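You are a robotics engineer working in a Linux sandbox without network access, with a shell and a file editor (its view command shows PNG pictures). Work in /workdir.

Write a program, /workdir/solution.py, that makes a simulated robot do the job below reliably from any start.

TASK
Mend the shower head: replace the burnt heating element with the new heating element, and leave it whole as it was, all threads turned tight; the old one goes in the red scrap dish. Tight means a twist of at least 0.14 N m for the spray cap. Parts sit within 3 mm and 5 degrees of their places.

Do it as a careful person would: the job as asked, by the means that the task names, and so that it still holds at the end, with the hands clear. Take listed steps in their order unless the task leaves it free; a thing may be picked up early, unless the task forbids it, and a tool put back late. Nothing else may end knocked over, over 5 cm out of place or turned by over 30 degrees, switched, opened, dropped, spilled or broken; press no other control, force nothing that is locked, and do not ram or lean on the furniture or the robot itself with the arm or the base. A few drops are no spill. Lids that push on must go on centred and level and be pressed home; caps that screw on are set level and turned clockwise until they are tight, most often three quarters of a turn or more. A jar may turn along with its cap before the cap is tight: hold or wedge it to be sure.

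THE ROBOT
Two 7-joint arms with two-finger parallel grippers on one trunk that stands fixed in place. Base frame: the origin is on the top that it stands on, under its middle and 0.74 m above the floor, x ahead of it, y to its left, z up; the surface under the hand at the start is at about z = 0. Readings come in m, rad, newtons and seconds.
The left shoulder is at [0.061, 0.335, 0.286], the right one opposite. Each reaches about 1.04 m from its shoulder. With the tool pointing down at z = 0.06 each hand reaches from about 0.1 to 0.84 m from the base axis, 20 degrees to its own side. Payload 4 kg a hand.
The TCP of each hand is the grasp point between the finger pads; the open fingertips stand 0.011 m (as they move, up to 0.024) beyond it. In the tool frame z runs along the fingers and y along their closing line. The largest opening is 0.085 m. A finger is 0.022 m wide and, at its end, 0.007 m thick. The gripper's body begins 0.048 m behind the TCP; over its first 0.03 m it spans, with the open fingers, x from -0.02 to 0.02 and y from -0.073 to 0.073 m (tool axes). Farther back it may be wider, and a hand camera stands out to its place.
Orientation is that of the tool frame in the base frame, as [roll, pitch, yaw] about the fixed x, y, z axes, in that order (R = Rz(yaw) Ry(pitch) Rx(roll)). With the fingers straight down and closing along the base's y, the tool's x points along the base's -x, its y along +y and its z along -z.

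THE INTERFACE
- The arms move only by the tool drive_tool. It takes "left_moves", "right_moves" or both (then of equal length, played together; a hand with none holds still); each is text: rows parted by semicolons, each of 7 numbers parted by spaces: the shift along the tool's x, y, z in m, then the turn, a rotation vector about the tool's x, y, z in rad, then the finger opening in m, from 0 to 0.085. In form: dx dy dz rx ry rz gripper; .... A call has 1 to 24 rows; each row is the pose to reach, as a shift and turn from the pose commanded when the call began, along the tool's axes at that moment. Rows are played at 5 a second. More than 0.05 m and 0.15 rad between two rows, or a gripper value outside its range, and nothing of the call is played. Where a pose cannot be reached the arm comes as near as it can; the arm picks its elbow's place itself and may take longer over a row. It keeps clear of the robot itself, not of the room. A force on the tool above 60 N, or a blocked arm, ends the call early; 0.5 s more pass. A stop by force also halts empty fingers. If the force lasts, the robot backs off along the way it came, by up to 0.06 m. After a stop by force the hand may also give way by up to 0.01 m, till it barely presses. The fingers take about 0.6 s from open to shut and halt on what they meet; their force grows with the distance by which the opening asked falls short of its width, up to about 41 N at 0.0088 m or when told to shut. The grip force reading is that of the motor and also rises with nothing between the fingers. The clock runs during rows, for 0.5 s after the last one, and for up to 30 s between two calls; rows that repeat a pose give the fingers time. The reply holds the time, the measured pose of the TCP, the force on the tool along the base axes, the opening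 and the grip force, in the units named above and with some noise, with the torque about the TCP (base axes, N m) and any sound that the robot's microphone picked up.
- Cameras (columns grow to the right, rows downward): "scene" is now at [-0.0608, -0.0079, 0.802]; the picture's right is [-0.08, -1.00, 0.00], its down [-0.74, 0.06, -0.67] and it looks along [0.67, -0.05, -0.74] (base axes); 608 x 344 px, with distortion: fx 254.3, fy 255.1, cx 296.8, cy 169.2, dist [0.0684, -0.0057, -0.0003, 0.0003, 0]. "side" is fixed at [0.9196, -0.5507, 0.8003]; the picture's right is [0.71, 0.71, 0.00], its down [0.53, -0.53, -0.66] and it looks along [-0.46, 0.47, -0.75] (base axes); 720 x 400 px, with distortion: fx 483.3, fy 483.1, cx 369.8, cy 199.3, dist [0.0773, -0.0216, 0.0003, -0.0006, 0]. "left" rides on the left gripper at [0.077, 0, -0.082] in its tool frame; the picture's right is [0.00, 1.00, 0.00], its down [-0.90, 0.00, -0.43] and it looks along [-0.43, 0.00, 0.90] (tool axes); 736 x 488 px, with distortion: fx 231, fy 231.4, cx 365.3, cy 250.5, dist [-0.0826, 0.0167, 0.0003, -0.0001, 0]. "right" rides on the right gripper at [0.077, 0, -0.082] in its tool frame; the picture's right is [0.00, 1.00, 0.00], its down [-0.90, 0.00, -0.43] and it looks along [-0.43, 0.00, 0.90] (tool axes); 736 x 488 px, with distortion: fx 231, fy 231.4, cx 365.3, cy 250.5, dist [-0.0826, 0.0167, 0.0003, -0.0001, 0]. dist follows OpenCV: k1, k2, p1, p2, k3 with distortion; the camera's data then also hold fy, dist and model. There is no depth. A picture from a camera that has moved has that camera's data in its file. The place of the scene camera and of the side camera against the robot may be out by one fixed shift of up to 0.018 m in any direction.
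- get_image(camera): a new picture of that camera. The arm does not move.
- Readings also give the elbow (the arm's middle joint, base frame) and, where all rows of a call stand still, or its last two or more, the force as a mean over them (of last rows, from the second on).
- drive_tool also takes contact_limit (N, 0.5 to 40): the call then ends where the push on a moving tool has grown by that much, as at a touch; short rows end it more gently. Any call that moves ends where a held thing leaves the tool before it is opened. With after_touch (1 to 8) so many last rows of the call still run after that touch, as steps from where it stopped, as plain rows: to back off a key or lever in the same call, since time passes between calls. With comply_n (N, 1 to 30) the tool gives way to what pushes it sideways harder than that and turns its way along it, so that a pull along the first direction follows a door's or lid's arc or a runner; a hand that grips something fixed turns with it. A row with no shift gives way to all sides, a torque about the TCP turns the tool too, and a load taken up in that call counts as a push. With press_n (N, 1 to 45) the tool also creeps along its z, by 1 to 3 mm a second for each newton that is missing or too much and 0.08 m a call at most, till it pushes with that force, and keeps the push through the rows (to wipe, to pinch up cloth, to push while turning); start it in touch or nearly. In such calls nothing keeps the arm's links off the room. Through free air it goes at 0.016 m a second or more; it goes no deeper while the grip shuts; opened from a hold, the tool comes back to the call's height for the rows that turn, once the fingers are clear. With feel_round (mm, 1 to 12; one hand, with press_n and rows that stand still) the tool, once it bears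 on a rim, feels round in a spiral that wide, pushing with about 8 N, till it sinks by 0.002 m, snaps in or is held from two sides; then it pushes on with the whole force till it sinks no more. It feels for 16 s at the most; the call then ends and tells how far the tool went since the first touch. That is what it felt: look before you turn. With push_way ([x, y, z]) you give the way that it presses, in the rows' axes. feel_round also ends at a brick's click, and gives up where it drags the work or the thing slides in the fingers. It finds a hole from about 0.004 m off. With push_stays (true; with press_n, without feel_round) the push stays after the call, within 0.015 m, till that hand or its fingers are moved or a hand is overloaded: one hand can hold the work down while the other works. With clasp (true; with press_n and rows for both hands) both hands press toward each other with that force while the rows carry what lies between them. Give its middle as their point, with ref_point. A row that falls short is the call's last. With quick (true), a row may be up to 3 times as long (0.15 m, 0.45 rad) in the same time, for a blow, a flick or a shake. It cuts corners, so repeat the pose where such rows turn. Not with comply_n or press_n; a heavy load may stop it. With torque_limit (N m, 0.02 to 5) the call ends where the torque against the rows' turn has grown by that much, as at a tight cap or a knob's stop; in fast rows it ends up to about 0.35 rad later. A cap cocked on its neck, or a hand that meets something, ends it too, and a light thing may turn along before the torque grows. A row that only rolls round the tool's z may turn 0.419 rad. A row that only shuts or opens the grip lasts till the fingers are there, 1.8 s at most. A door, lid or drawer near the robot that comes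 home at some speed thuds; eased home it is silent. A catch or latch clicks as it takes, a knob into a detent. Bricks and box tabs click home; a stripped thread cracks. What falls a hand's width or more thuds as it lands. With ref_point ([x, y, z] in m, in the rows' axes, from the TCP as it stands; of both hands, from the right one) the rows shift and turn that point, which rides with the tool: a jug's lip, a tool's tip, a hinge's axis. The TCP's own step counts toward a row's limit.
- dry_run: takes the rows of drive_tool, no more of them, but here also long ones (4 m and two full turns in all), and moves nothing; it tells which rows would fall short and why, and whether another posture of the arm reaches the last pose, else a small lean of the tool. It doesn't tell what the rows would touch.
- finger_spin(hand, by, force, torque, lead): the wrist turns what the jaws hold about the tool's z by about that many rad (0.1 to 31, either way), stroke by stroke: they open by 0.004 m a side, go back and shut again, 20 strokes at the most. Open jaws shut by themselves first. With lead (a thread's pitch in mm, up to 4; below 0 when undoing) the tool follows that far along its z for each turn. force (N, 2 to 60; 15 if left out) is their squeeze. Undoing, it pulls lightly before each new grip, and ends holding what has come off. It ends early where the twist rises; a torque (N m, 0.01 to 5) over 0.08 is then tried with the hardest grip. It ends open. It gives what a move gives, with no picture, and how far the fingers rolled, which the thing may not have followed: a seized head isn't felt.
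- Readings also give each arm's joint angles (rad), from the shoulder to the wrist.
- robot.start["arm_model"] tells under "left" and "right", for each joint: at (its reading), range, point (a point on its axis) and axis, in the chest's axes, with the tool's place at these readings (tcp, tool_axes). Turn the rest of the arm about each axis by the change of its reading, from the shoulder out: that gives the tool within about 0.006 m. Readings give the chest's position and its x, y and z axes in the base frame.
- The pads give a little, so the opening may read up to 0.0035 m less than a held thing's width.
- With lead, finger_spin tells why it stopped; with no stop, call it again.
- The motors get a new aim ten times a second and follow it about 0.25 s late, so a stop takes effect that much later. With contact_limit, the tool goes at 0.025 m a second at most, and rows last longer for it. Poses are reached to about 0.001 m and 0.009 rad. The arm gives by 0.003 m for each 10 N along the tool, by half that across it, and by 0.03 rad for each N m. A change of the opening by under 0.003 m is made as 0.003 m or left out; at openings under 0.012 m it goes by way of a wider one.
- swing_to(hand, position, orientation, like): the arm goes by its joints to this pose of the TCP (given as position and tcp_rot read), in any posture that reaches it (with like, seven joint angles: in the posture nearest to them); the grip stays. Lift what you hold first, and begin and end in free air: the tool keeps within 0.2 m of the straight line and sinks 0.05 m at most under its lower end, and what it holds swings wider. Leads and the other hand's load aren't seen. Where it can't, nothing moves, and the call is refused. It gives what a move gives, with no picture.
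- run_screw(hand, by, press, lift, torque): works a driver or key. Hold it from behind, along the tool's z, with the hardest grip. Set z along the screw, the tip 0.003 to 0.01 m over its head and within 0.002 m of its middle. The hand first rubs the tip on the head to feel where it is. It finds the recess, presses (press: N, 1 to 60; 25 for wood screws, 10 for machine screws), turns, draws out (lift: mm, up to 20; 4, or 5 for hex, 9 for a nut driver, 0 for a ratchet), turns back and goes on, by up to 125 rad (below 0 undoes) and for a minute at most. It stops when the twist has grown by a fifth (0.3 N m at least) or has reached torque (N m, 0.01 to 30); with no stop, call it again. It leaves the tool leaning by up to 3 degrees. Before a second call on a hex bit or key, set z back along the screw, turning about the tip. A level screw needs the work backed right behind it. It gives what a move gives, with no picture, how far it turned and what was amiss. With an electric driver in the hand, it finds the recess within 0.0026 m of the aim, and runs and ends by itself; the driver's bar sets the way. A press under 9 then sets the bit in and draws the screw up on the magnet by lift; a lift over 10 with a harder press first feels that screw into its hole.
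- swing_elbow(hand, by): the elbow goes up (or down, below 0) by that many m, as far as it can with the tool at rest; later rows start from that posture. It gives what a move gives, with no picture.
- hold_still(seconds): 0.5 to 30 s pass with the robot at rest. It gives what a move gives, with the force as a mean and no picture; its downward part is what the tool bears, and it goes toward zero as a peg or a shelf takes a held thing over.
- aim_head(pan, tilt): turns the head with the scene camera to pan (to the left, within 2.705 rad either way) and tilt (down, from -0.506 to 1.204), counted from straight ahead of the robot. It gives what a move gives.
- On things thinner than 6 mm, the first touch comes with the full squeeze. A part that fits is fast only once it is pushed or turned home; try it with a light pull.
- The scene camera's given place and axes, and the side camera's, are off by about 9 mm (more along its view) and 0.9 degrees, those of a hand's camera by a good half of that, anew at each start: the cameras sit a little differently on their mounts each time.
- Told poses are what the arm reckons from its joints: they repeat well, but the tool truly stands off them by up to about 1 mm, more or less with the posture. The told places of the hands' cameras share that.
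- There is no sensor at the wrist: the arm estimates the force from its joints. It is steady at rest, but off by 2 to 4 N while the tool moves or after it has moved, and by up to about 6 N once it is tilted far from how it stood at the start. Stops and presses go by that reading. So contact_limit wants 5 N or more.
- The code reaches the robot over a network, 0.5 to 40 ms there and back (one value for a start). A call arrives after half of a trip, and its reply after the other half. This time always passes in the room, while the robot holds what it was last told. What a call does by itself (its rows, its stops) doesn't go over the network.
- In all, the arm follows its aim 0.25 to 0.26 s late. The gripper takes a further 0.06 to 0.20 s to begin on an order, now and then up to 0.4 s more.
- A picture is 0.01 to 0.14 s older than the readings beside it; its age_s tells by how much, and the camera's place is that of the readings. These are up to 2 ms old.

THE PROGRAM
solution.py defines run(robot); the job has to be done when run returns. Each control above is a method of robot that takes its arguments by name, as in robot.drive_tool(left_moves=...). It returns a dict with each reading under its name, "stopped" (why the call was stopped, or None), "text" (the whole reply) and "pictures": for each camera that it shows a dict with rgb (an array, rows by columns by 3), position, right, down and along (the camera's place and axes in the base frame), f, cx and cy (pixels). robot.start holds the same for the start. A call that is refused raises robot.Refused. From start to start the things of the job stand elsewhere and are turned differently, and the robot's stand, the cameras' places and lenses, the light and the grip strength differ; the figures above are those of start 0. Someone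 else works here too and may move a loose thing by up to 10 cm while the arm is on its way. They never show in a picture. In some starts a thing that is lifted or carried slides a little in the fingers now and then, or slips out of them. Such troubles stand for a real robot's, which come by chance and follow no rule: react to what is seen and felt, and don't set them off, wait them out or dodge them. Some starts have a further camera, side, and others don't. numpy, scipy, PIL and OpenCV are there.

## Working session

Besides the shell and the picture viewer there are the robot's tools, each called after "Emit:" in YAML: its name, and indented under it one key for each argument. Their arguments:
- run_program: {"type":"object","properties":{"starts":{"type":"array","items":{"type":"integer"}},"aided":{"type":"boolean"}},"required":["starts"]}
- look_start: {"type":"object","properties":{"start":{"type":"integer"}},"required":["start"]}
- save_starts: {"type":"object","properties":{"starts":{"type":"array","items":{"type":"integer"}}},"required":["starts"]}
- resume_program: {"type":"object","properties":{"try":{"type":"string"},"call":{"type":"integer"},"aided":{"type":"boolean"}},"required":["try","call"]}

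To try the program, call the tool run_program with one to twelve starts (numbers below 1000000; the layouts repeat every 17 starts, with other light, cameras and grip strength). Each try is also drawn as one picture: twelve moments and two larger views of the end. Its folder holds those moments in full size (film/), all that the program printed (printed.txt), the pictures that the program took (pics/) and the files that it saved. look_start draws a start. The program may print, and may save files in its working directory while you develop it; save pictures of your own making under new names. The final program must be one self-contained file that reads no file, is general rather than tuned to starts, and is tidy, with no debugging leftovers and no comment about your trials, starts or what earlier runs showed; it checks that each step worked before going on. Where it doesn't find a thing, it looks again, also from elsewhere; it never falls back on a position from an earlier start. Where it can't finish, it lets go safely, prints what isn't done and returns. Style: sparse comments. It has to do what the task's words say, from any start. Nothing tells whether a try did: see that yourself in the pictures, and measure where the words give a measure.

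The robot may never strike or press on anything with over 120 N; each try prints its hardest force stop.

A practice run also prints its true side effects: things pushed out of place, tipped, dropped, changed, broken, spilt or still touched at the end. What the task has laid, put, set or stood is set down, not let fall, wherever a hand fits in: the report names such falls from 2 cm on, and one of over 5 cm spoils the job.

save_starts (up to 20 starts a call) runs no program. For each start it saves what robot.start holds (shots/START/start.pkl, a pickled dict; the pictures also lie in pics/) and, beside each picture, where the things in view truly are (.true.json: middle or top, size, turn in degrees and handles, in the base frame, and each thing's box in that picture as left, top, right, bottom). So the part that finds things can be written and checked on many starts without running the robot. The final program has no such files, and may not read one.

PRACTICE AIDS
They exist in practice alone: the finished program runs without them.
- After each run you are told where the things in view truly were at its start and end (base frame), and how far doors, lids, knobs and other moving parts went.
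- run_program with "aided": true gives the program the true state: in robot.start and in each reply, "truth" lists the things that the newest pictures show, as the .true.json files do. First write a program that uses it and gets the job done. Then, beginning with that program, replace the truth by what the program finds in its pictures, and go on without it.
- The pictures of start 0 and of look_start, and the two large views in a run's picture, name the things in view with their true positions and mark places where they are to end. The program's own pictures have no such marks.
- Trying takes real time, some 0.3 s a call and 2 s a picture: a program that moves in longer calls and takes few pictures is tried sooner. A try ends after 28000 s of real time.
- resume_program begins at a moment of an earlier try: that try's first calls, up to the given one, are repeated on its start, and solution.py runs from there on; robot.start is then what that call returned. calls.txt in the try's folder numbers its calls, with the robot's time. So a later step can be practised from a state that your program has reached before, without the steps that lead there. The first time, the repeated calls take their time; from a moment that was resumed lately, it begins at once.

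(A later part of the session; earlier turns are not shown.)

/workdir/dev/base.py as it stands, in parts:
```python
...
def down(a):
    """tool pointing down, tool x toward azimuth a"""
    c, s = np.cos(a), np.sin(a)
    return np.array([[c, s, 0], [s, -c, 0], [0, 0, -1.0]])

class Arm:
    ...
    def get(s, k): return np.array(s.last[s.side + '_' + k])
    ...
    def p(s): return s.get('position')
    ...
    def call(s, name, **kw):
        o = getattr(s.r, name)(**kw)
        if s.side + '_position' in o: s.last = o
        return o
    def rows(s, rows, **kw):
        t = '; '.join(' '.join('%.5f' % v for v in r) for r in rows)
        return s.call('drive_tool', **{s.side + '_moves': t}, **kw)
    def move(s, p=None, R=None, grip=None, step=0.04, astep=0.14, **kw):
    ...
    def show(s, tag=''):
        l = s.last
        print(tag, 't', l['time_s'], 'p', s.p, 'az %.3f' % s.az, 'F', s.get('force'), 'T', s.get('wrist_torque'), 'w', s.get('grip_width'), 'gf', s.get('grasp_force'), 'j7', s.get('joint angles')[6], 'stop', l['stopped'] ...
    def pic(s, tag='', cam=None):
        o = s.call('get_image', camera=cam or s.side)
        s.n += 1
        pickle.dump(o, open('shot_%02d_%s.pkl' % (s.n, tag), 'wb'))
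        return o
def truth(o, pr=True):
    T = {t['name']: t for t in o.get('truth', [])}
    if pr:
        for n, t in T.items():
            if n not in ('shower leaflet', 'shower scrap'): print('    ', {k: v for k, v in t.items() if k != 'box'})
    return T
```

View /workdir/runs/002_start16/film.png

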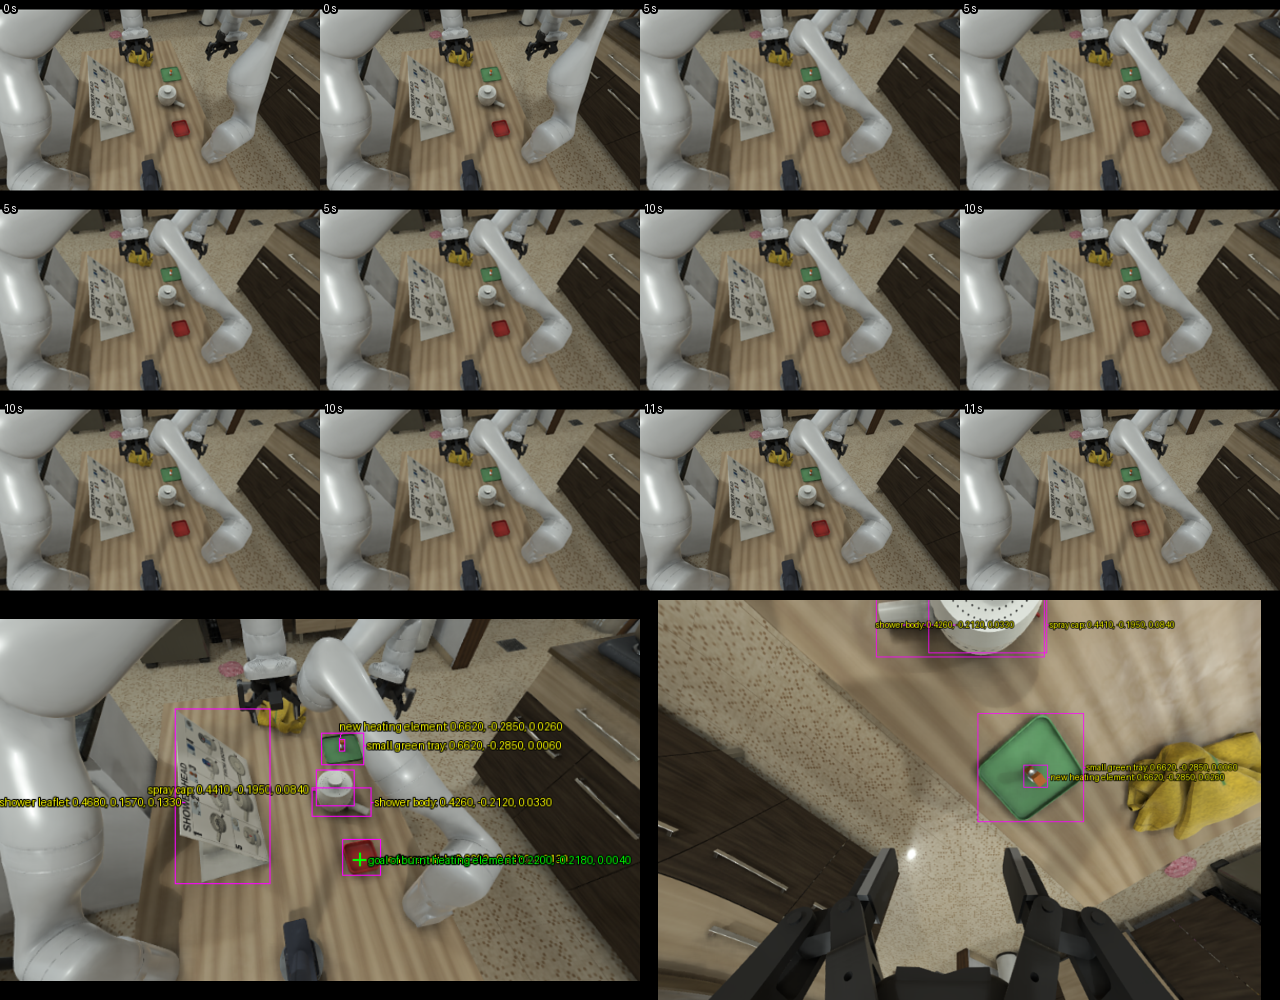

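```bash
cd /workdir && python3 -c "
import pickle,numpy as np
from scipy.spatial.transform import Rotation as Rot
np.set_printoptions(precision=3,suppress=True,linewidth=200)
def fk(m,q):
    R=np.eye(3);t=np.zeros(3);P=[];A=[]
    for i in range(7):
        a=np.array(m['axis'][i]);a/=np.linalg.norm(a);p=np.array(m['point'][i])
        P.append(R@p+t);A.append(R@a)
        r=Rot.from_rotvec(a*(q[i]-m['at'][i])).as_matrix()
        t=t+R@(p-r@p);R=R@r
    return np.array(P),np.array(A),R@m['tcp']+t,R@np.array(m['tool_axes']).T
for s in range(17):
    d=pickle.load(open(f'shots/{s}/start.pkl','rb'))
    print(s,d['chest position'],d['left_joint angles'],d['right_joint angles'],d['arm_model']['left']['point'][0],d['arm_model']['right']['point'][0])
    print('    ',[(c,p['rgb'].shape[:2],p['f']) for c,p in d['pictures'].items()], d['pictures']['scene']['position'])
    for h in ('left','right'):
        R=Rot.from_euler('xyz',d[h+'_tcp_rot']).as_matrix();p=d['pictures'][h]
        print('    ',R.T@(p['position']-d[h+'_position']),R.T@p['along'],R.T@p['right'],p['dist'])
    if s in(0,):
        for h in ('left','right'):
            for x in fk(d['arm_model'][h],np.zeros(7)): print(x)
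"
```

```text
0 [0.0001, 0.0001, 0.2858] [0.25, 0.37, -0.415, 1.377, 0.148, 1.424, 2.48] [-0.853, 0.648, -1.567, 1.602, 0.649, 1.543, 2.41] [0.06, 0.33, -0.1283] [0.06, -0.33, -0.1283]
     [('scene', (344, 608), 254.3), ('right', (488, 736), 231.0), ('left', (488, 736), 231.0), ('side', (400, 720), 483.3)] [-0.061 -0.008  0.802]
     [ 0.076 -0.    -0.081] [-0.432 -0.     0.902] [0. 1. 0.] [-0.083  0.017  0.    -0.     0.   ]
     [ 0.078 -0.001 -0.08 ] [-0.43  -0.     0.903] [0.001 1.    0.001] [-0.083  0.017  0.    -0.     0.   ]
[[ 0.06   0.33  -0.128]
 [ 0.06   0.335  0.   ]
 [ 0.06   0.342  0.21 ]
 [ 0.06   0.335  0.421]
 [ 0.06   0.329  0.629]
 [ 0.06   0.329  0.735]
 [ 0.06   0.329  0.903]]
[[ 0.  0. -1.]
 [-0.  1.  0.]
 [-0.  0.  1.]
 [-0.  1.  0.]
 [ 0. -0.  1.]
 [-0.  1.  0.]
 [ 0.  0.  1.]]
[0.06  0.329 1.045]
[[-1.  0.  0.]
 [-0. -1.  0.]
 [ 0.  0.  1.]]
[[ 0.06  -0.33  -0.128]
 [ 0.06  -0.335  0.   ]
 [ 0.06  -0.342  0.21 ]
 [ 0.06  -0.335  0.421]
 [ 0.06  -0.329  0.629]
 [ 0.06  -0.329  0.735]
 [ 0.06  -0.329  0.903]]
[[ 0.  0.  1.]
 [-0.  1.  0.]
 [ 0. -0. -1.]
 [ 0.  1. -0.]
 [ 0.  0. -1.]
 [ 0.  1. -0.]
 [ 0. -0. -1.]]
[ 0.06  -0.329  1.045]
[[-1.  0. -0.]
 [-0. -1.  0.]
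 [-0.  0.  1.]]
1 [-0.0, 0.0001, 0.2857] [0.087, 0.257, 0.592, 1.765, -0.154, 1.168, -2.592] [0.843, 0.415, 0.003, 1.419, -0.002, 1.306, 2.302] [0.06, 0.33, -0.1283] [0.06, -0.33, -0.1283]
     [('scene', (344, 608), 216.4), ('right', (488, 736), 231.0), ('left', (488, 736), 231.0), ('side', (400, 720), 527.3)] [-0.092  0.019  0.774]
     [ 0.076 -0.    -0.081] [-0.43   0.001  0.903] [ 0.001  1.    -0.   ] [-0.083  0.017  0.    -0.     0.   ]
     [ 0.078 -0.001 -0.081] [-0.43  -0.002  0.903] [-0.     1.     0.002] [-0.083  0.017  0.    -0.     0.   ]
2 [0.0001, -0.0001, 0.2859] [-0.202, 0.267, -0.726, 1.646, 0.185, 1.299, 2.585] [0.742, 0.503, 1.208, 1.517, -0.471, 1.445, -2.66] [0.06, 0.33, -0.1283] [0.06, -0.33, -0.1283]
     [('scene', (344, 608), 220.8), ('right', (488, 736), 231.0), ('left', (488, 736), 231.0), ('side', (400, 720), 527.3)] [-0.072  0.013  0.789]
     [ 0.076 -0.    -0.081] [-0.43  -0.     0.903] [0.001 1.    0.001] [-0.083  0.017  0.    -0.     0.   ]
     [ 0.078 -0.001 -0.081] [-0.429 -0.002  0.903] [0.001 1.    0.002] [-0.083  0.017  0.    -0.     0.   ]
3 [0.0001, -0.0, 0.2858] [-0.037, 0.276, -0.593, 1.532, 0.155, 1.381, 2.571] [-0.342, 0.48, -0.864, 1.522, 0.372, 1.311, 2.581] [0.06, 0.33, -0.1283] [0.06, -0.33, -0.1283]
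     [('scene', (344, 608), 226.5), ('right', (488, 736), 231.0), ('left', (488, 736), 231.0), ('side', (400, 720), 527.3)] [-0.07   0.032  0.797]
     [ 0.076 -0.    -0.081] [-0.431 -0.002  0.902] [-0.001  1.     0.001] [-0.083  0.017  0.    -0.     0.   ]
     [ 0.079 -0.001 -0.081] [-0.431 -0.     0.902] [-0.001  1.    -0.   ] [-0.083  0.017  0.    -0.     0.   ]
4 [0.0001, 0.0, 0.2859] [0.813, 0.524, 0.227, 0.977, -0.113, 1.653, 2.517] [0.702, 0.347, 1.155, 1.648, -0.325, 1.36, -2.641] [0.06, 0.33, -0.1283] [0.06, -0.33, -0.1283]
     [('scene', (344, 608), 267.2), ('right', (488, 736), 231.0), ('left', (488, 736), 231.0), ('side', (400, 720), 473.8)] [-0.067 -0.031  0.8  ]
     [ 0.076  0.    -0.081] [-0.43  -0.     0.903] [-0.003  1.    -0.001] [-0.083  0.017  0.    -0.     0.   ]
     [ 0.078 -0.001 -0.08 ] [-0.43  -0.     0.903] [-0.002  1.    -0.001] [-0.083  0.017  0.    -0.     0.   ]
5 [-0.0, 0.0001, 0.2857] [-0.283, 0.29, -0.803, 1.731, 0.22, 1.215, 2.564] [0.01, 0.379, -0.621, 1.627, 0.232, 1.215, 2.459] [0.06, 0.33, -0.1283] [0.06, -0.33, -0.1283]
     [('scene', (344, 608), 249.8), ('right', (488, 736), 231.0), ('left', (488, 736), 231.0), ('side', (400, 720), 511.3)] [-0.074  0.031  0.792]
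     [ 0.076  0.    -0.081] [-0.429  0.001  0.903] [ 0.     1.    -0.001] [-0.083  0.017  0.    -0.     0.   ]
     [ 0.078 -0.001 -0.08 ] [-0.429  0.001  0.903] [-0.     1.    -0.001] [-0.083  0.017  0.    -0.     0.   ]
6 [0.0001, 0.0002, 0.2859] [0.391, 0.421, -0.337, 1.162, 0.136, 1.58, 2.442] [-0.684, 0.562, -1.206, 1.459, 0.524, 1.475, 2.623] [0.06, 0.33, -0.1283] [0.06, -0.33, -0.1283]
     [('scene', (344, 608), 217.7), ('right', (488, 736), 231.0), ('left', (488, 736), 231.0), ('side', (400, 720), 422.9)] [-0.078  0.024  0.786]
     [ 0.077  0.    -0.081] [-0.431 -0.     0.903] [0.001 1.    0.001] [-0.083  0.017  0.    -0.     0.   ]
     [ 0.079 -0.001 -0.081] [-0.429 -0.     0.903] [0.001 1.    0.001] [-0.083  0.017  0.    -0.     0.   ]
7 [-0.0002, 0.0001, 0.2858] [-0.129, 0.506, 0.646, 1.391, -0.304, 1.344, -2.36] [0.822, 0.374, -0.003, 1.297, 0.0, 1.468, 2.318] [0.06, 0.33, -0.1283] [0.06, -0.33, -0.1283]
     [('scene', (344, 608), 248.8), ('right', (488, 736), 231.0), ('left', (488, 736), 231.0), ('side', (400, 720), 527.3)] [-0.087  0.029  0.78 ]
     [ 0.076 -0.    -0.081] [-0.431  0.002  0.902] [ 0.     1.    -0.002] [-0.083  0.017  0.    -0.     0.   ]
     [ 0.078 -0.001 -0.081] [-0.43   0.001  0.903] [ 0.     1.    -0.001] [-0.083  0.017  0.    -0.     0.   ]
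8 [-0.0, 0.0002, 0.2858] [0.471, 0.435, -0.246, 1.127, 0.103, 1.59, 2.449] [0.81, 0.347, 1.316, 1.618, -0.34, 1.442, -2.604] [0.06, 0.33, -0.1283] [0.06, -0.33, -0.1283]
     [('scene', (344, 608), 283.2), ('right', (488, 736), 231.0), ('left', (488, 736), 231.0), ('side', (400, 720), 486.7)] [-0.063 -0.033  0.805]
     [ 0.076  0.    -0.08 ] [-0.43  -0.002  0.903] [-0.001  1.     0.001] [-0.083  0.017  0.    -0.     0.   ]
     [ 0.078 -0.001 -0.081] [-0.43  -0.001  0.903] [0.    1.    0.001] [-0.083  0.017  0.    -0.     0.   ]
9 [0.0, 0.0001, 0.2857] [0.419, 0.417, -0.291, 1.162, 0.117, 1.578, 2.456] [1.944, -0.656, 1.318, 1.716, 0.63, 1.602, 2.477] [0.06, 0.33, -0.1283] [0.06, -0.33, -0.1283]
     [('scene', (344, 608), 268.0), ('right', (488, 736), 231.0), ('left', (488, 736), 231.0), ('side', (400, 720), 527.3)] [-0.066 -0.012  0.796]
     [ 0.076  0.    -0.08 ] [-0.429 -0.     0.903] [-0.  1. -0.] [-0.083  0.017  0.    -0.     0.   ]
     [ 0.078 -0.001 -0.081] [-0.43  -0.     0.903] [-0.001  1.    -0.001] [-0.083  0.017  0.    -0.     0.   ]
10 [0.0001, -0.0, 0.2857] [0.901, 0.639, 0.286, 0.78, -0.171, 1.74, 2.445] [-0.588, 0.387, 0.185, 1.471, -0.072, 1.288, -2.361] [0.06, 0.33, -0.1283] [0.06, -0.33, -0.1283]
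     [('scene', (344, 608), 241.8), ('right', (488, 736), 231.0), ('left', (488, 736), 231.0), ('side', (400, 720), 527.3)] [-0.104 -0.06   0.783]
     [ 0.077 -0.    -0.08 ] [-0.43  -0.001  0.903] [0.    1.    0.001] [-0.083  0.017  0.    -0.     0.   ]
     [ 0.078 -0.001 -0.081] [-0.43  -0.001  0.903] [-0.     1.     0.001] [-0.083  0.017  0.    -0.     0.   ]
11 [-0.0001, 0.0001, 0.2857] [0.468, 0.424, -0.232, 1.143, 0.096, 1.583, 2.463] [2.114, -0.773, 1.386, 1.794, 0.756, 1.534, 2.309] [0.06, 0.33, -0.1283] [0.06, -0.33, -0.1283]
     [('scene', (344, 608), 230.5), ('right', (488, 736), 231.0), ('left', (488, 736), 231.0), ('side', (400, 720), 527.3)] [-0.054 -0.013  0.813]
     [ 0.077 -0.    -0.081] [-0.43   0.001  0.903] [ 0.002  1.    -0.   ] [-0.083  0.017  0.    -0.     0.   ]
     [ 0.078 -0.001 -0.081] [-0.43   0.001  0.903] [ 0.001  1.    -0.   ] [-0.083  0.017  0.    -0.     0.   ]
12 [0.0, 0.0, 0.2858] [0.372, 0.649, -0.351, 0.977, 0.209, 1.546, 2.48] [1.986, -0.696, 1.325, 1.749, 0.672, 1.587, 2.423] [0.06, 0.33, -0.1283] [0.06, -0.33, -0.1283]
     [('scene', (344, 608), 253.4), ('right', (488, 736), 231.0), ('left', (488, 736), 231.0), ('side', (400, 720), 527.3)] [-0.059 -0.024  0.809]
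     [ 0.076 -0.    -0.081] [-0.431  0.002  0.903] [ 0.001  1.    -0.001] [-0.083  0.017  0.    -0.     0.   ]
     [ 0.079 -0.001 -0.081] [-0.43   0.001  0.903] [ 0.001  1.    -0.   ] [-0.083  0.017  0.    -0.     0.   ]
13 [-0.0001, 0.0, 0.2857] [-0.223, 0.257, -0.723, 1.681, 0.178, 1.271, 2.606] [0.759, 0.599, 1.257, 1.642, -0.583, 1.337, -2.553] [0.06, 0.33, -0.1283] [0.06, -0.33, -0.1283]
     [('scene', (344, 608), 219.5), ('right', (488, 736), 231.0), ('left', (488, 736), 231.0), ('side', (400, 720), 454.1)] [-0.073 -0.013  0.789]
     [ 0.076 -0.    -0.081] [-0.432  0.     0.902] [-0.001  1.    -0.001] [-0.083  0.017  0.    -0.     0.   ]
     [ 0.078 -0.001 -0.08 ] [-0.431  0.     0.903] [-0.  1. -0.] [-0.083  0.017  0.    -0.     0.   ]
14 [-0.0001, 0.0001, 0.2858] [-0.463, 0.323, -1.101, 1.557, 0.29, 1.44, 2.485] [0.668, 0.503, 1.04, 1.639, -0.452, 1.262, -2.681] [0.06, 0.33, -0.1283] [0.06, -0.33, -0.1283]
     [('scene', (344, 608), 270.0), ('right', (488, 736), 231.0), ('left', (488, 736), 231.0), ('side', (400, 720), 511.9)] [-0.07  0.    0.79]
     [ 0.076 -0.    -0.081] [-0.428 -0.001  0.904] [0.001 1.    0.001] [-0.083  0.017  0.    -0.     0.   ]
     [ 0.079 -0.001 -0.08 ] [-0.428 -0.002  0.904] [0.    1.    0.002] [-0.083  0.017  0.    -0.     0.   ]
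15 [0.0001, -0.0001, 0.2858] [0.18, 0.204, 0.721, 1.714, -0.141, 1.276, -2.569] [0.874, 0.41, 0.03, 1.227, -0.012, 1.504, 2.295] [0.06, 0.33, -0.1283] [0.06, -0.33, -0.1283]
     [('scene', (344, 608), 269.0), ('right', (488, 736), 231.0), ('left', (488, 736), 231.0), ('side', (400, 720), 527.3)] [-0.106  0.057  0.78 ]
     [ 0.076  0.    -0.081] [-0.431 -0.001  0.902] [0.    1.    0.001] [-0.083  0.017  0.    -0.     0.   ]
     [ 0.078 -0.001 -0.081] [-0.431 -0.     0.902] [0.    1.    0.001] [-0.083  0.017  0.    -0.     0.   ]
16 [0.0001, 0.0001, 0.2858] [0.646, 0.604, -0.244, 0.85, 0.138, 1.7, 2.311] [0.291, 0.37, 0.871, 1.59, -0.29, 1.316, -2.52] [0.06, 0.33, -0.1283] [0.06, -0.33, -0.1283]
     [('scene', (344, 608), 269.0), ('right', (488, 736), 231.0), ('left', (488, 736), 231.0), ('side', (400, 720), 480.8)] [-0.072 -0.019  0.791]
     [ 0.076 -0.    -0.081] [-0.43  -0.001  0.903] [-0.     1.     0.001] [-0.083  0.017  0.    -0.     0.   ]
     [ 0.078 -0.001 -0.081] [-0.429 -0.001  0.903] [-0.     1.     0.001] [-0.083  0.017  0.    -0.     0.   ]
```

Emit:
save_starts:
  starts: [17,18,19,20,21,22,23,24,25,26,27,28,29,30,31,32,33]

```text
shots/17: start.pkl, pics/000_scene.true.json, pics/000_right.true.json, pics/000_left.true.json, pics/000_side.true.json
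shots/18: start.pkl, pics/000_scene.true.json, pics/000_right.true.json, pics/000_left.true.json, pics/000_side.true.json
shots/19: start.pkl, pics/000_scene.true.json, pics/000_right.true.json, pics/000_left.true.json, pics/000_side.true.json
shots/20: start.pkl, pics/000_scene.true.json, pics/000_right.true.json, pics/000_left.true.json, pics/000_side.true.json
shots/21: start.pkl, pics/000_scene.true.json, pics/000_right.true.json, pics/000_left.true.json, pics/000_side.true.json
shots/22: start.pkl, pics/000_scene.true.json, pics/000_right.true.json, pics/000_left.true.json, pics/000_side.true.json
shots/23: start.pkl, pics/000_scene.true.json, pics/000_right.true.json, pics/000_left.true.json, pics/000_side.true.json
shots/24: start.pkl, pics/000_scene.true.json, pics/000_right.true.json, pics/000_left.true.json, pics/000_side.true.json
shots/25: start.pkl, pics/000_scene.true.json, pics/000_right.true.json, pics/000_left.true.json, pics/000_side.true.json
shots/26: start.pkl, pics/000_scene.true.json, pics/000_right.true.json, pics/000_left.true.json, pics/000_side.true.json
shots/27: start.pkl, pics/000_scene.true.json, pics/000_right.true.json, pics/000_left.true.json, pics/000_side.true.json
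shots/28: start.pkl, pics/000_scene.true.json, pics/000_right.true.json, pics/000_left.true.json, pics/000_side.true.json
shots/29: start.pkl, pics/000_scene.true.json, pics/000_right.true.json, pics/000_left.true.json, pics/000_side.true.json
shots/30: start.pkl, pics/000_scene.true.json, pics/000_right.true.json, pics/000_left.true.json, pics/000_side.true.json
shots/31: start.pkl, pics/000_scene.true.json, pics/000_right.true.json, pics/000_left.true.json, pics/000_side.true.json
shots/32: start.pkl, pics/000_scene.true.json, pics/000_right.true.json, pics/000_left.true.json, pics/000_side.true.json
shots/33: start.pkl, pics/000_scene.true.json, pics/000_right.true.json, pics/000_left.true.json, pics/000_side.true.json
```

```bash
cd /workdir && cat > dev/util.py <<'EOF'
import json,glob,pickle,numpy as np,cv2
from PIL import Image
np.set_printoptions(precision=4,suppress=True,linewidth=200)
def tru(s):
    T={}
    for f in glob.glob(f'/workdir/shots/{s}/pics/*.true.json'):
        for t in json.load(open(f))['things']: T[t['name']]=t
    return T
def start(s): return pickle.load(open(f'/workdir/shots/{s}/start.pkl','rb'))
def mont(ims,cols,out='/workdir/v/a.png',sc=1):
    ims=[Image.open(f).convert('RGB') if isinstance(f,str) else Image.fromarray(np.clip(f,0,255).astype(np.uint8)).convert('RGB') for f in ims]
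    w=max(i.width for i in ims);h=max(i.height for i in ims)
    M=Image.new('RGB',(w*cols,h*((len(ims)+cols-1)//cols)))
    for k,i in enumerate(ims): M.paste(i,((k%cols)*w,(k//cols)*h))
    if sc!=1: M=M.resize((int(M.width*sc),int(M.height*sc)),Image.LANCZOS)
    M.save(out)
EOF
cd dev && python3 -c "
from util import *
for s in range(17):
    a,b=tru(s),tru(s+17)
    print(s,[ (np.array(a[k]['centre'])-b[k]['centre']).round(3).tolist() for k in a if k in b and 'centre' in a[k]], start(s+17)['pictures']['right']['f'],start(s+17)['head pan, tilt'],start(s)['head pan, tilt'],start(s+17)['right_position'],start(s)['right_position'])
"
cat >> base.py <<'EOF'

class Kin:
    def __init__(s, start, side):
        m = start['arm_model'][side]
        C = np.array(start['chest axes']).T; o = np.array(start['chest position'])
        s.at = np.array(m['at']); s.lim = np.array(m['range'])
        s.pt = np.array(m['point']) @ C.T + o
        s.ax = np.array(m['axis']) @ C.T; s.ax /= np.linalg.norm(s.ax, axis=1)[:, None]
        s.tcp = C @ m['tcp'] + o; s.R0 = Rot.from_matrix(C @ np.array(m['tool_axes']).T).as_matrix()
        s.sg = np.sign(s.ax[0, 2])
    def fk(s, q):
        R = np.eye(3); t = np.zeros(3); P = []; A = []
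        rs = Rot.from_rotvec(s.ax * (q - s.at)[:, None]).as_matrix()
        for p, a, r in zip(s.pt, s.ax, rs):
            P.append(R @ p + t); A.append(R @ a)
            t = t + R @ (p - r @ p); R = R @ r
        return R @ s.tcp + t, R @ s.R0, np.array(P), np.array(A)
    def ik(s, p, R):
        w = p - 0.31 * R[:, 2] - s.pt[0]; rad = np.arctan2(w[1], w[0])
        az = np.arctan2(R[1, 0], R[0, 0])
        q = np.array([s.sg * rad, 0.6, 0, 1.4, 0, 1.14, s.sg * ((az - rad + np.pi) % (2 * np.pi) - np.pi)])
        for _ in range(60):
            x, Q, P, A = s.fk(q)
            e = np.r_[p - x, 0.3 * Rot.from_matrix(R @ Q.T).as_rotvec()]
            if np.linalg.norm(e) < 1e-4: return q
            J = np.r_[np.cross(A, x - P).T, 0.3 * A.T]; J[:, 2] = 0
            q = q + np.clip(J.T @ np.linalg.solve(J @ J.T + 1e-4 * np.eye(6), e), -.3, .3)
def swing(a, p, R):
    q = Kin(S0[0], a.side).ik(np.array(p), R)
    o = a.call('swing_to', hand=a.side, position=list(map(float, p)), orientation=Rot.from_matrix(R).as_euler('xyz').tolist(), like=q.tolist())
    print('swing', q, a.get('joint angles'))
    return o
S0 = []
def extra(o):
    for l in o['text'].split('\n'):
        if not l.startswith(('left_', 'right_', 'chest', 'head pan', 'time_s')): print('   >', l)
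EOF
cat > e1.py <<'EOF'
def run(robot):
    S0.append(robot.start)
    a = Arm(robot, 'right'); b = Arm(robot, 'left')
    T = truth(robot.start, False)
    c = np.array(T['spray cap']['centre']); e = np.array(T['new heating element']['centre'])
    swing(b, [0.3, 0.6, 0.36], down(0.8)); b.show()
    az = 0
    o = swing(a, [e[0], e[1], 0.2], down(az)); a.show(); extra(o)
    o = a.move([e[0], e[1], 0.08], down(az)); a.show(); extra(o); print(a.get('joint angles'))
    o = a.pic('elem')
    o = a.move([e[0], e[1], 0.08], down(1.52)); a.show(); extra(o); print(a.get('joint angles'))
    o = a.pic('elem')
    o = a.move([e[0], e[1], 0.045], down(1.52), grip=0.05); a.show()
    o = a.pic('elem')
    a.move([e[0], e[1], 0.2]); a.move([c[0], c[1], 0.2], down(az), grip=0.085); a.show(); a.pic('cap'); print(a.get('joint angles'))
    a.move([c[0], c[1], 0.15], down(az)); a.show(); a.pic('cap')
    for g in (0.04, 0.0, 0.07):
        a.move(grip=g); a.show(); a.pic('g')
    a.move([c[0], c[1], 0.09], down(az), contact_limit=6); a.show(); a.pic('cap'); extra(a.last); print(a.get('joint angles'))
EOF
cat base.py e1.py > ../solution.py
```

```text
0 [[0.0, 0.0, 0.0], [0.0, 0.0, 0.0], [0.0, 0.0, 0.0], [0.0, 0.0, 0.0], [0.0, 0.0, 0.0]] 231.0 [-0.244, 0.857] [-0.079, 0.836] [0.4627, -0.2842, 0.3012] [0.4453, -0.3113, 0.3109]
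1 [[0.0, 0.0, 0.0], [0.0, 0.0, 0.0], [0.0, 0.0, 0.0], [0.0, 0.0, 0.0], [0.0, 0.0, 0.0]] 231.0 [0.298, 1.173] [0.267, 1.166] [0.376, -0.0103, 0.2646] [0.375, 0.024, 0.2789]
2 [[0.0, 0.0, 0.0], [0.0, 0.0, 0.0], [0.0, 0.0, 0.0], [0.0, 0.0, 0.0], [0.0, 0.0, 0.0], [0.0, 0.0, 0.0]] 231.0 [-0.051, 0.925] [0.145, 0.97] [0.4998, -0.3352, 0.296] [0.4993, -0.3358, 0.3003]
3 [[0.0, 0.0, 0.0], [0.0, 0.0, 0.0], [0.0, 0.0, 0.0], [0.0, 0.0, 0.0], [0.0, 0.0, 0.0], [0.0, 0.0, 0.0]] 231.0 [0.058, 0.96] [0.344, 0.892] [0.4155, -0.1964, 0.3285] [0.4911, -0.2331, 0.2735]
4 [[0.0, 0.0, 0.0], [0.0, 0.0, 0.0], [0.0, 0.0, 0.0], [0.0, 0.0, 0.0], [0.0, 0.0, 0.0]] 231.0 [-0.284, 0.852] [-0.325, 0.853] [0.4175, -0.4676, 0.2921] [0.452, -0.3833, 0.3022]
5 [[0.0, 0.0, 0.0], [0.0, 0.0, 0.0], [0.0, 0.0, 0.0], [0.0, 0.0, 0.0], [0.0, 0.0, 0.0], [0.0, 0.0, 0.0]] 231.0 [0.269, 0.885] [0.344, 0.935] [0.4144, -0.1982, 0.3654] [0.4363, -0.1446, 0.2597]
6 [[0.0, 0.001, 0.0], [0.0, 0.0, 0.0], [0.0, 0.0, 0.0], [0.0, 0.0, 0.0], [0.0, 0.0, 0.0]] 231.0 [-0.656, 1.058] [0.286, 1.005] [0.4506, -0.3036, 0.2807] [0.4939, -0.3154, 0.3089]
7 [[0.0, 0.0, 0.0], [0.0, 0.0, 0.0], [0.0, 0.0, 0.0], [0.0, 0.0, 0.0], [0.0, 0.0, 0.0]] 231.0 [0.754, 0.972] [0.379, 1.086] [0.3741, 0.0456, 0.3047] [0.3762, 0.0139, 0.3365]
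8 [[0.0, 0.0, 0.0], [0.0, 0.0, 0.0], [0.0, 0.0, 0.0], [0.0, 0.0, 0.0], [0.0, 0.0, 0.0]] 231.0 [-0.442, 0.89] [-0.328, 0.801] [0.4063, -0.3607, 0.3219] [0.441, -0.3829, 0.327]
9 [[0.0, 0.0, 0.0], [0.0, 0.0, 0.0], [0.0, 0.0, 0.0], [0.0, 0.0, 0.0], [0.0, 0.0, 0.0]] 231.0 [-0.752, 0.897] [-0.131, 0.895] [0.4637, -0.459, 0.3264] [0.4062, -0.3617, 0.3288]
10 [[0.0, 0.0, 0.0], [0.0, 0.0, 0.0], [0.0, 0.0, 0.0], [0.0, 0.0, 0.0], [0.0, 0.0, 0.0]] 231.0 [-0.552, 1.133] [-0.824, 1.044] [0.414, -0.5056, 0.2834] [0.4094, -0.6315, 0.2775]
11 [[0.0, 0.0, 0.0], [0.0, 0.0, 0.0], [0.0, 0.0, 0.0], [0.0, 0.0, 0.0], [0.0, 0.0, 0.0]] 231.0 [-0.407, 0.782] [-0.126, 0.728] [0.4113, -0.3552, 0.3034] [0.4271, -0.3362, 0.276]
12 [[0.0, 0.0, 0.0], [0.0, 0.0, 0.0], [0.0, 0.0, 0.0], [0.0, 0.0, 0.0], [0.0, 0.0, 0.0]] 231.0 [-0.485, 0.733] [-0.234, 0.768] [0.496, -0.4065, 0.2716] [0.4099, -0.3575, 0.3127]
13 [[0.0, 0.0, 0.0], [0.0, 0.0, 0.0], [0.0, 0.0, 0.0], [0.0, 0.0, 0.0], [0.0, 0.0, 0.0], [0.0, 0.0, 0.0]] 231.0 [0.028, 0.942] [-0.141, 0.976] [0.4989, -0.3347, 0.2443] [0.4989, -0.3352, 0.2444]
14 [[0.0, 0.0, 0.0], [0.0, 0.0, 0.0], [0.0, 0.0, 0.0], [0.0, 0.0, 0.0], [0.0, 0.0, 0.0], [0.0, 0.0, 0.0]] 231.0 [0.075, 0.96] [0.002, 0.962] [0.4991, -0.3352, 0.2441] [0.499, -0.3351, 0.2443]
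15 [[0.0, 0.0, 0.0], [0.0, 0.0, 0.0], [0.0, 0.0, 0.0], [0.0, 0.0, 0.0], [0.0, 0.0, 0.0]] 231.0 [0.958, 1.094] [0.808, 1.086] [0.3714, 0.06, 0.2688] [0.3747, 0.0348, 0.3411]
16 [[0.0, 0.0, 0.0], [0.0, 0.0, 0.0], [0.0, 0.0, 0.0], [0.0, 0.0, 0.0], [0.0, 0.0, 0.0]] 231.0 [-0.288, 0.997] [-0.213, 0.956] [0.4494, -0.5794, 0.2659] [0.4639, -0.4639, 0.2864]
```

Emit:
run_program:
  starts: [16]
  aided: true

```text
start 16: the program ran to its end; ended at 31 s after 21 calls; force stops 0; side effects: shower face is still touched; picture: runs/004_start16/film.png
truly, at the start (base frame, m): shower body middle [0.426, -0.212, 0.033], turned 49.0 degrees; new heating element middle [0.662, -0.285, 0.026], turned -3.0 degrees; spray cap middle [0.441, -0.195, 0.084], turned 49.0 degrees; shower scrap top [0.22, -0.218, 0.004], turned -1.0 degrees; shower leaflet middle [0.468, 0.157, 0.133], turned 4.0 degrees; small green tray middle [0.662, -0.285, 0.006], turned -3.0 degrees; red scrap dish middle [0.22, -0.218, 0.013], turned -1.0 degrees
truly, at the end (base frame, m): shower body middle [0.426, -0.212, 0.033], turned 49.0 degrees; new heating element middle [0.662, -0.285, 0.026], turned -3.0 degrees; spray cap middle [0.441, -0.195, 0.084], turned 49.0 degrees; shower scrap top [0.22, -0.218, 0.004], turned -1.0 degrees; red scrap dish middle [0.22, -0.218, 0.013], turned -1.0 degrees; small green tray middle [0.662, -0.285, 0.006], turned -3.0 degrees; kitchen light switch middle [0.519, 0.5, 0.16], slid to -0.0 (shut 0.0, open 0.004); shower leaflet middle [0.468, 0.157, 0.133], turned 4.0 degrees
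truly, parts that move: kitchen light switch slides from 0 (shut) to 4 (open) mm: -0 at the start, -0 to -0 on the way, -0 at the end
swing [-0.8483  0.1155  0.      1.5647 -0.      1.4614  0.0481] [-0.798  0.115  0.058  1.564 -0.007  1.464  0.056]
 t 7.3 p [0.2996 0.5999 0.3598] az 0.799 F [ 0.3 -0.2  0.4] T [-0.1   0.16  0.16] w 0.0851 gf 0.0 j7 0.056 stop None
swing [ 0.0726  0.7869  0.      1.0194  0.0001  1.3353 -0.0725] [ 0.082  0.787  0.019  1.019 -0.012  1.337 -0.066]
 t 15.0 p [ 0.6616 -0.2847  0.1998] az 0.000 F [ 0.6  0.8 -0.5] T [-0.13  0.03 -0.09] w 0.0851 gf 0.1 j7 -0.066 stop None
 t 16.1 p [ 0.6628 -0.2848  0.0804] az 0.003 F [1.1 0.3 0.4] T [ 0.05  0.01 -0.06] w 0.0851 gf 0.0 j7 -0.061 stop None
   > right joints allow a turn about the tool's z of: [3.491, -3.665]
[ 0.082  0.906  0.016  1.18  -0.012  1.056 -0.061]
 t 18.8 p [ 0.6614 -0.2853  0.0795] az 1.517 F [ 0.5  1.9 -1. ] T [-0.26  0.18 -0.09] w 0.0851 gf 0.0 j7 1.241 stop None
   > right joints allow a turn about the tool's z of: [5.061, -2.094]
[-0.096  0.932 -0.351  1.19   0.319  1.063  1.241]
 t 20.0 p [ 0.6622 -0.2848  0.0455] az 1.517 F [1.  0.6 0.5] T [-0.21  0.22 -0.1 ] w 0.0504 gf 0.1 j7 1.234 stop None
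 t 24.4 p [ 0.4411 -0.1952  0.1995] az 0.000 F [ 1.5  0.4 -1.1] T [ 0.02  0.17 -0.14] w 0.0851 gf 0.1 j7 -0.372 stop None
[ 0.279  0.344 -0.079  1.812  0.035  0.984 -0.372]
 t 25.3 p [ 0.4416 -0.1948  0.1499] az 0.002 F [0.2 0.9 0.6] T [-0.03 -0.03 -0.18] w 0.0851 gf 0.1 j7 -0.374 stop None
 t 26.4 p [ 0.4417 -0.1957  0.1495] az 0.002 F [0.4 1.  0.3] T [-0.06 -0.03 -0.13] w 0.0397 gf 0.1 j7 -0.372 stop None
 t 27.6 p [ 0.4417 -0.1957  0.1495] az 0.002 F [0.4 0.9 0.3] T [-0.05 -0.03 -0.14] w 0.0 gf 38.5 j7 -0.372 stop None
 t 28.9 p [ 0.4417 -0.1957  0.1495] az 0.002 F [0.5 0.9 0.3] T [-0.05 -0.03 -0.13] w 0.0704 gf 0.0 j7 -0.372 stop None
 t 31.4 p [ 0.4411 -0.1949  0.1099] az 0.002 F [-0.6  0.3  2. ] T [-0.1   0.02  0.07] w 0.0704 gf 0.7 j7 -0.38 stop stopped in row 2 (right hand): the force on the tool changed by as much as was asked; the commanded pose now lies on the row's line, as far along as the tool got
   > right joints allow a turn about the tool's z of: [3.84, -4.538]
   > stopped in row 2 (right hand): the force on the tool changed by as much as was asked; the commanded pose now lies on the row's line, as far along as the tool got
[ 0.286  0.496 -0.068  1.93   0.047  0.721 -0.38 ]
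```

```bash
cd /workdir/dev && cat >> util.py <<'EOF'
def shots(run,pat='shot_*'):
    d=glob.glob(f'/workdir/runs/{run:03d}_*')[0]
    return [pickle.load(open(f,'rb')) for f in sorted(glob.glob(f'{d}/{pat}.pkl'))]
def P(o): return list(o['pictures'].values())[0]
EOF
python3 -c "
from util import *
S=shots(4)
mont([P(S[i])['rgb'] for i in (0,1,2,3,4,5,6,8)],2)
"
```

```text
(no output)
```

View /workdir/v/a.png

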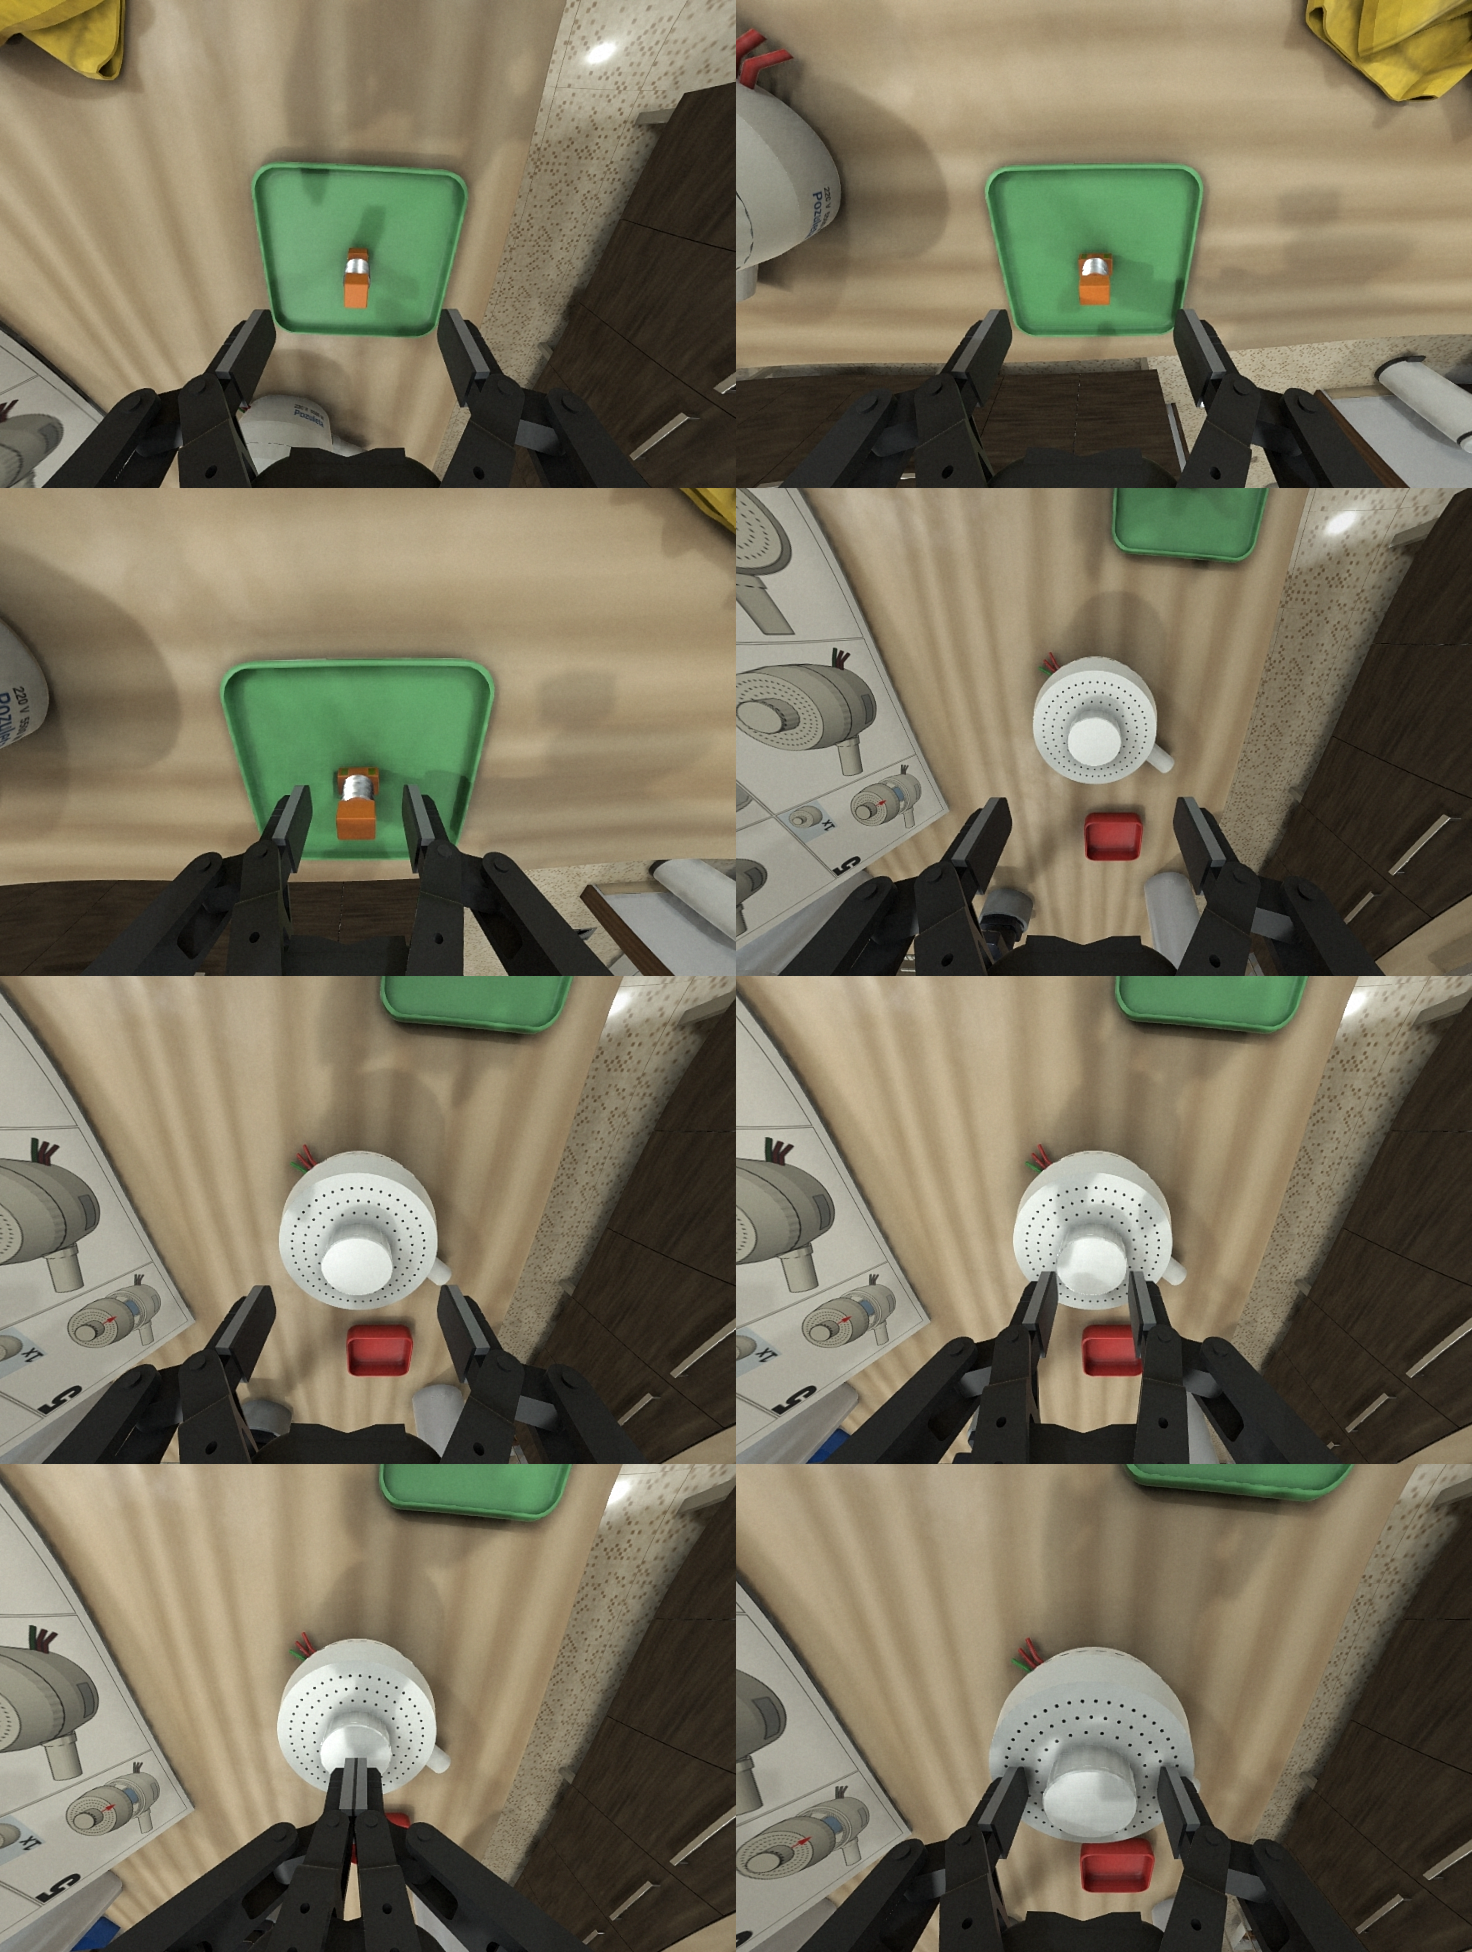

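```bash
cd /workdir/dev && cat >> base.py <<'EOF'
def brief(o, names=None):
    print('      ', '; '.join('%s %s y%s t%s' % (t['name'][:14], t['centre'], t['yaw'], t.get('tilt')) for t in o.get('truth', []) if 'centre' in t and not any(k in t['name'] for k in ('leaflet', 'dish', 'tray', 'switch')) and (names is None or any(k in t['name'] for k in names))))
EOF
cat > e2.py <<'EOF'
def run(robot):
    a = Arm(robot, 'right'); a.grip = 0.07
    c = np.array([0.441, -0.195])
    a.move([c[0], c[1], 0.119], down(-1.5)); a.move([c[0], c[1], 0.119], down(-1.5)); a.show()
    a.grip = 0
    a.rows([[0,0,0,0,0,0,0]]); a.show(); brief(a.last)
    for k in range(8):
        a.rows([[0,0,0,0,0,-0.04,0],[0,0,0,0,0,-0.08,0]]); a.show(); brief(a.last, ['cap','body']); extra(a.last)
    a.rows([[0,0,0,0,0,0,0]]*4, press_n=15); a.show(); brief(a.last, ['cap','body']); extra(a.last)
    for k in range(8):
        a.rows([[0,0,0,0,0,-0.1*j,0] for j in (1,2,3)], press_n=15); a.show(); brief(a.last, ['cap','body']); extra(a.last)
    brief(a.pic('a'))
EOF
cat base.py e2.py > ../solution.py
```

```text
(no output)
```

Emit:
resume_program:
  try: "004_start16"
  call: 20
  aided: true

```text
start 16: the program ran to its end; ended at 54 s after 21 calls; force stops 0; side effects: shower face is still touched; picture: runs/005_start16/film.png
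truly, at the start (base frame, m): shower body middle [0.426, -0.212, 0.033], turned 49.0 degrees; new heating element middle [0.662, -0.285, 0.026], turned -3.0 degrees; spray cap middle [0.441, -0.195, 0.084], turned 49.0 degrees; shower scrap top [0.22, -0.218, 0.004], turned -1.0 degrees; shower leaflet middle [0.468, 0.157, 0.133], turned 4.0 degrees; small green tray middle [0.662, -0.285, 0.006], turned -3.0 degrees; red scrap dish middle [0.22, -0.218, 0.013], turned -1.0 degrees
truly, at the end (base frame, m): shower body middle [0.442, -0.218, 0.033], turned 92.0 degrees; new heating element middle [0.662, -0.285, 0.026], turned -3.0 degrees; spray cap middle [0.441, -0.195, 0.085], turned -137.0 degrees; shower scrap top [0.22, -0.218, 0.004], turned -1.0 degrees; red scrap dish middle [0.22, -0.218, 0.013], turned -1.0 degrees; small green tray middle [0.662, -0.285, 0.006], turned -3.0 degrees; kitchen light switch middle [0.519, 0.5, 0.16], slid to -0.0 (shut 0.0, open 0.004); shower leaflet middle [0.468, 0.157, 0.133], turned 4.0 degrees
truly, parts that move: kitchen light switch slides from 0 (shut) to 4 (open) mm: -0 at the start, -0 to -0 on the way, -0 at the end
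s allow a turn about the tool's z of: [2.967, -5.411]
 t 46.3 p [ 0.4426 -0.1954  0.1195] az -0.562 F [-0.3  1.9 13.6] T [-0.42  0.21 -0.33] w 0.0435 gf 47.5 j7 -0.834 stop None
       shower body [0.442, -0.218, 0.033] y92.0 t0; spray cap [0.441, -0.195, 0.084] y102.0 t0
   > right joints allow a turn about the tool's z of: [3.316, -5.061]
 t 47.4 p [ 0.4426 -0.1951  0.1196] az -0.255 F [ 0.   1.4 16.9] T [-0.22  0.29 -0.13] w 0.0435 gf 47.4 j7 -0.585 stop None
       shower body [0.442, -0.218, 0.033] y92.0 t0; spray cap [0.441, -0.195, 0.085] y120.0 t0
   > right joints allow a turn about the tool's z of: [3.491, -4.712]
 t 48.5 p [ 0.4429 -0.1949  0.1197] az 0.045 F [-1.1  0.8 14.4] T [-0.18  0.18 -0.13] w 0.0435 gf 48.3 j7 -0.339 stop None
       shower body [0.442, -0.218, 0.033] y92.0 t0; spray cap [0.441, -0.195, 0.085] y137.0 t0
   > right joints allow a turn about the tool's z of: [3.84, -4.538]
 t 49.6 p [ 0.4429 -0.1946  0.1198] az 0.343 F [-0.7  0.7 14.5] T [-0.04 -0.01 -0.06] w 0.0435 gf 47.9 j7 -0.096 stop None
       shower body [0.442, -0.218, 0.033] y92.0 t0; spray cap [0.441, -0.195, 0.085] y154.0 t0
   > right joints allow a turn about the tool's z of: [4.189, -4.189]
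 t 50.7 p [ 0.4422 -0.1941  0.1201] az 0.641 F [-1.8  0.8 14.5] T [-0.01 -0.04 -0.04] w 0.0435 gf 47.3 j7 0.148 stop None
       shower body [0.442, -0.218, 0.033] y92.0 t0; spray cap [0.441, -0.195, 0.085] y171.0 t0
   > right joints allow a turn about the tool's z of: [4.538, -3.84]
 t 51.8 p [ 0.442  -0.1939  0.1203] az 0.940 F [-2.2  0.4 15. ] T [ 0.16  0.   -0.18] w 0.0435 gf 47.6 j7 0.391 stop None
       shower body [0.442, -0.218, 0.033] y92.0 t0; spray cap [0.441, -0.195, 0.085] y-172.0 t0
   > right joints allow a turn about the tool's z of: [4.712, -3.491]
 t 52.9 p [ 0.4417 -0.1937  0.1204] az 1.243 F [ 0.5  1.6 15.7] T [ 0.16  0.37 -0.18] w 0.0435 gf 47.6 j7 0.637 stop None
       shower body [0.442, -0.218, 0.033] y92.0 t0; spray cap [0.441, -0.195, 0.085] y-154.0 t0
   > right joints allow a turn about the tool's z of: [5.061, -3.316]
 t 54.0 p [ 0.4417 -0.1938  0.1205] az 1.545 F [-1.4  2.2 14.2] T [ 0.05  0.27 -0.24] w 0.0435 gf 47.3 j7 0.88 stop None
       shower body [0.442, -0.218, 0.033] y92.0 t0; spray cap [0.441, -0.195, 0.085] y-137.0 t0
   > right joints allow a turn about the tool's z of: [5.411, -2.967]
       shower body [0.442, -0.218, 0.033] y92.0 t0; new heating el [0.662, -0.285, 0.026] y-3.0 t0; spray cap [0.441, -0.195, 0.085] y-137.0 t0
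```

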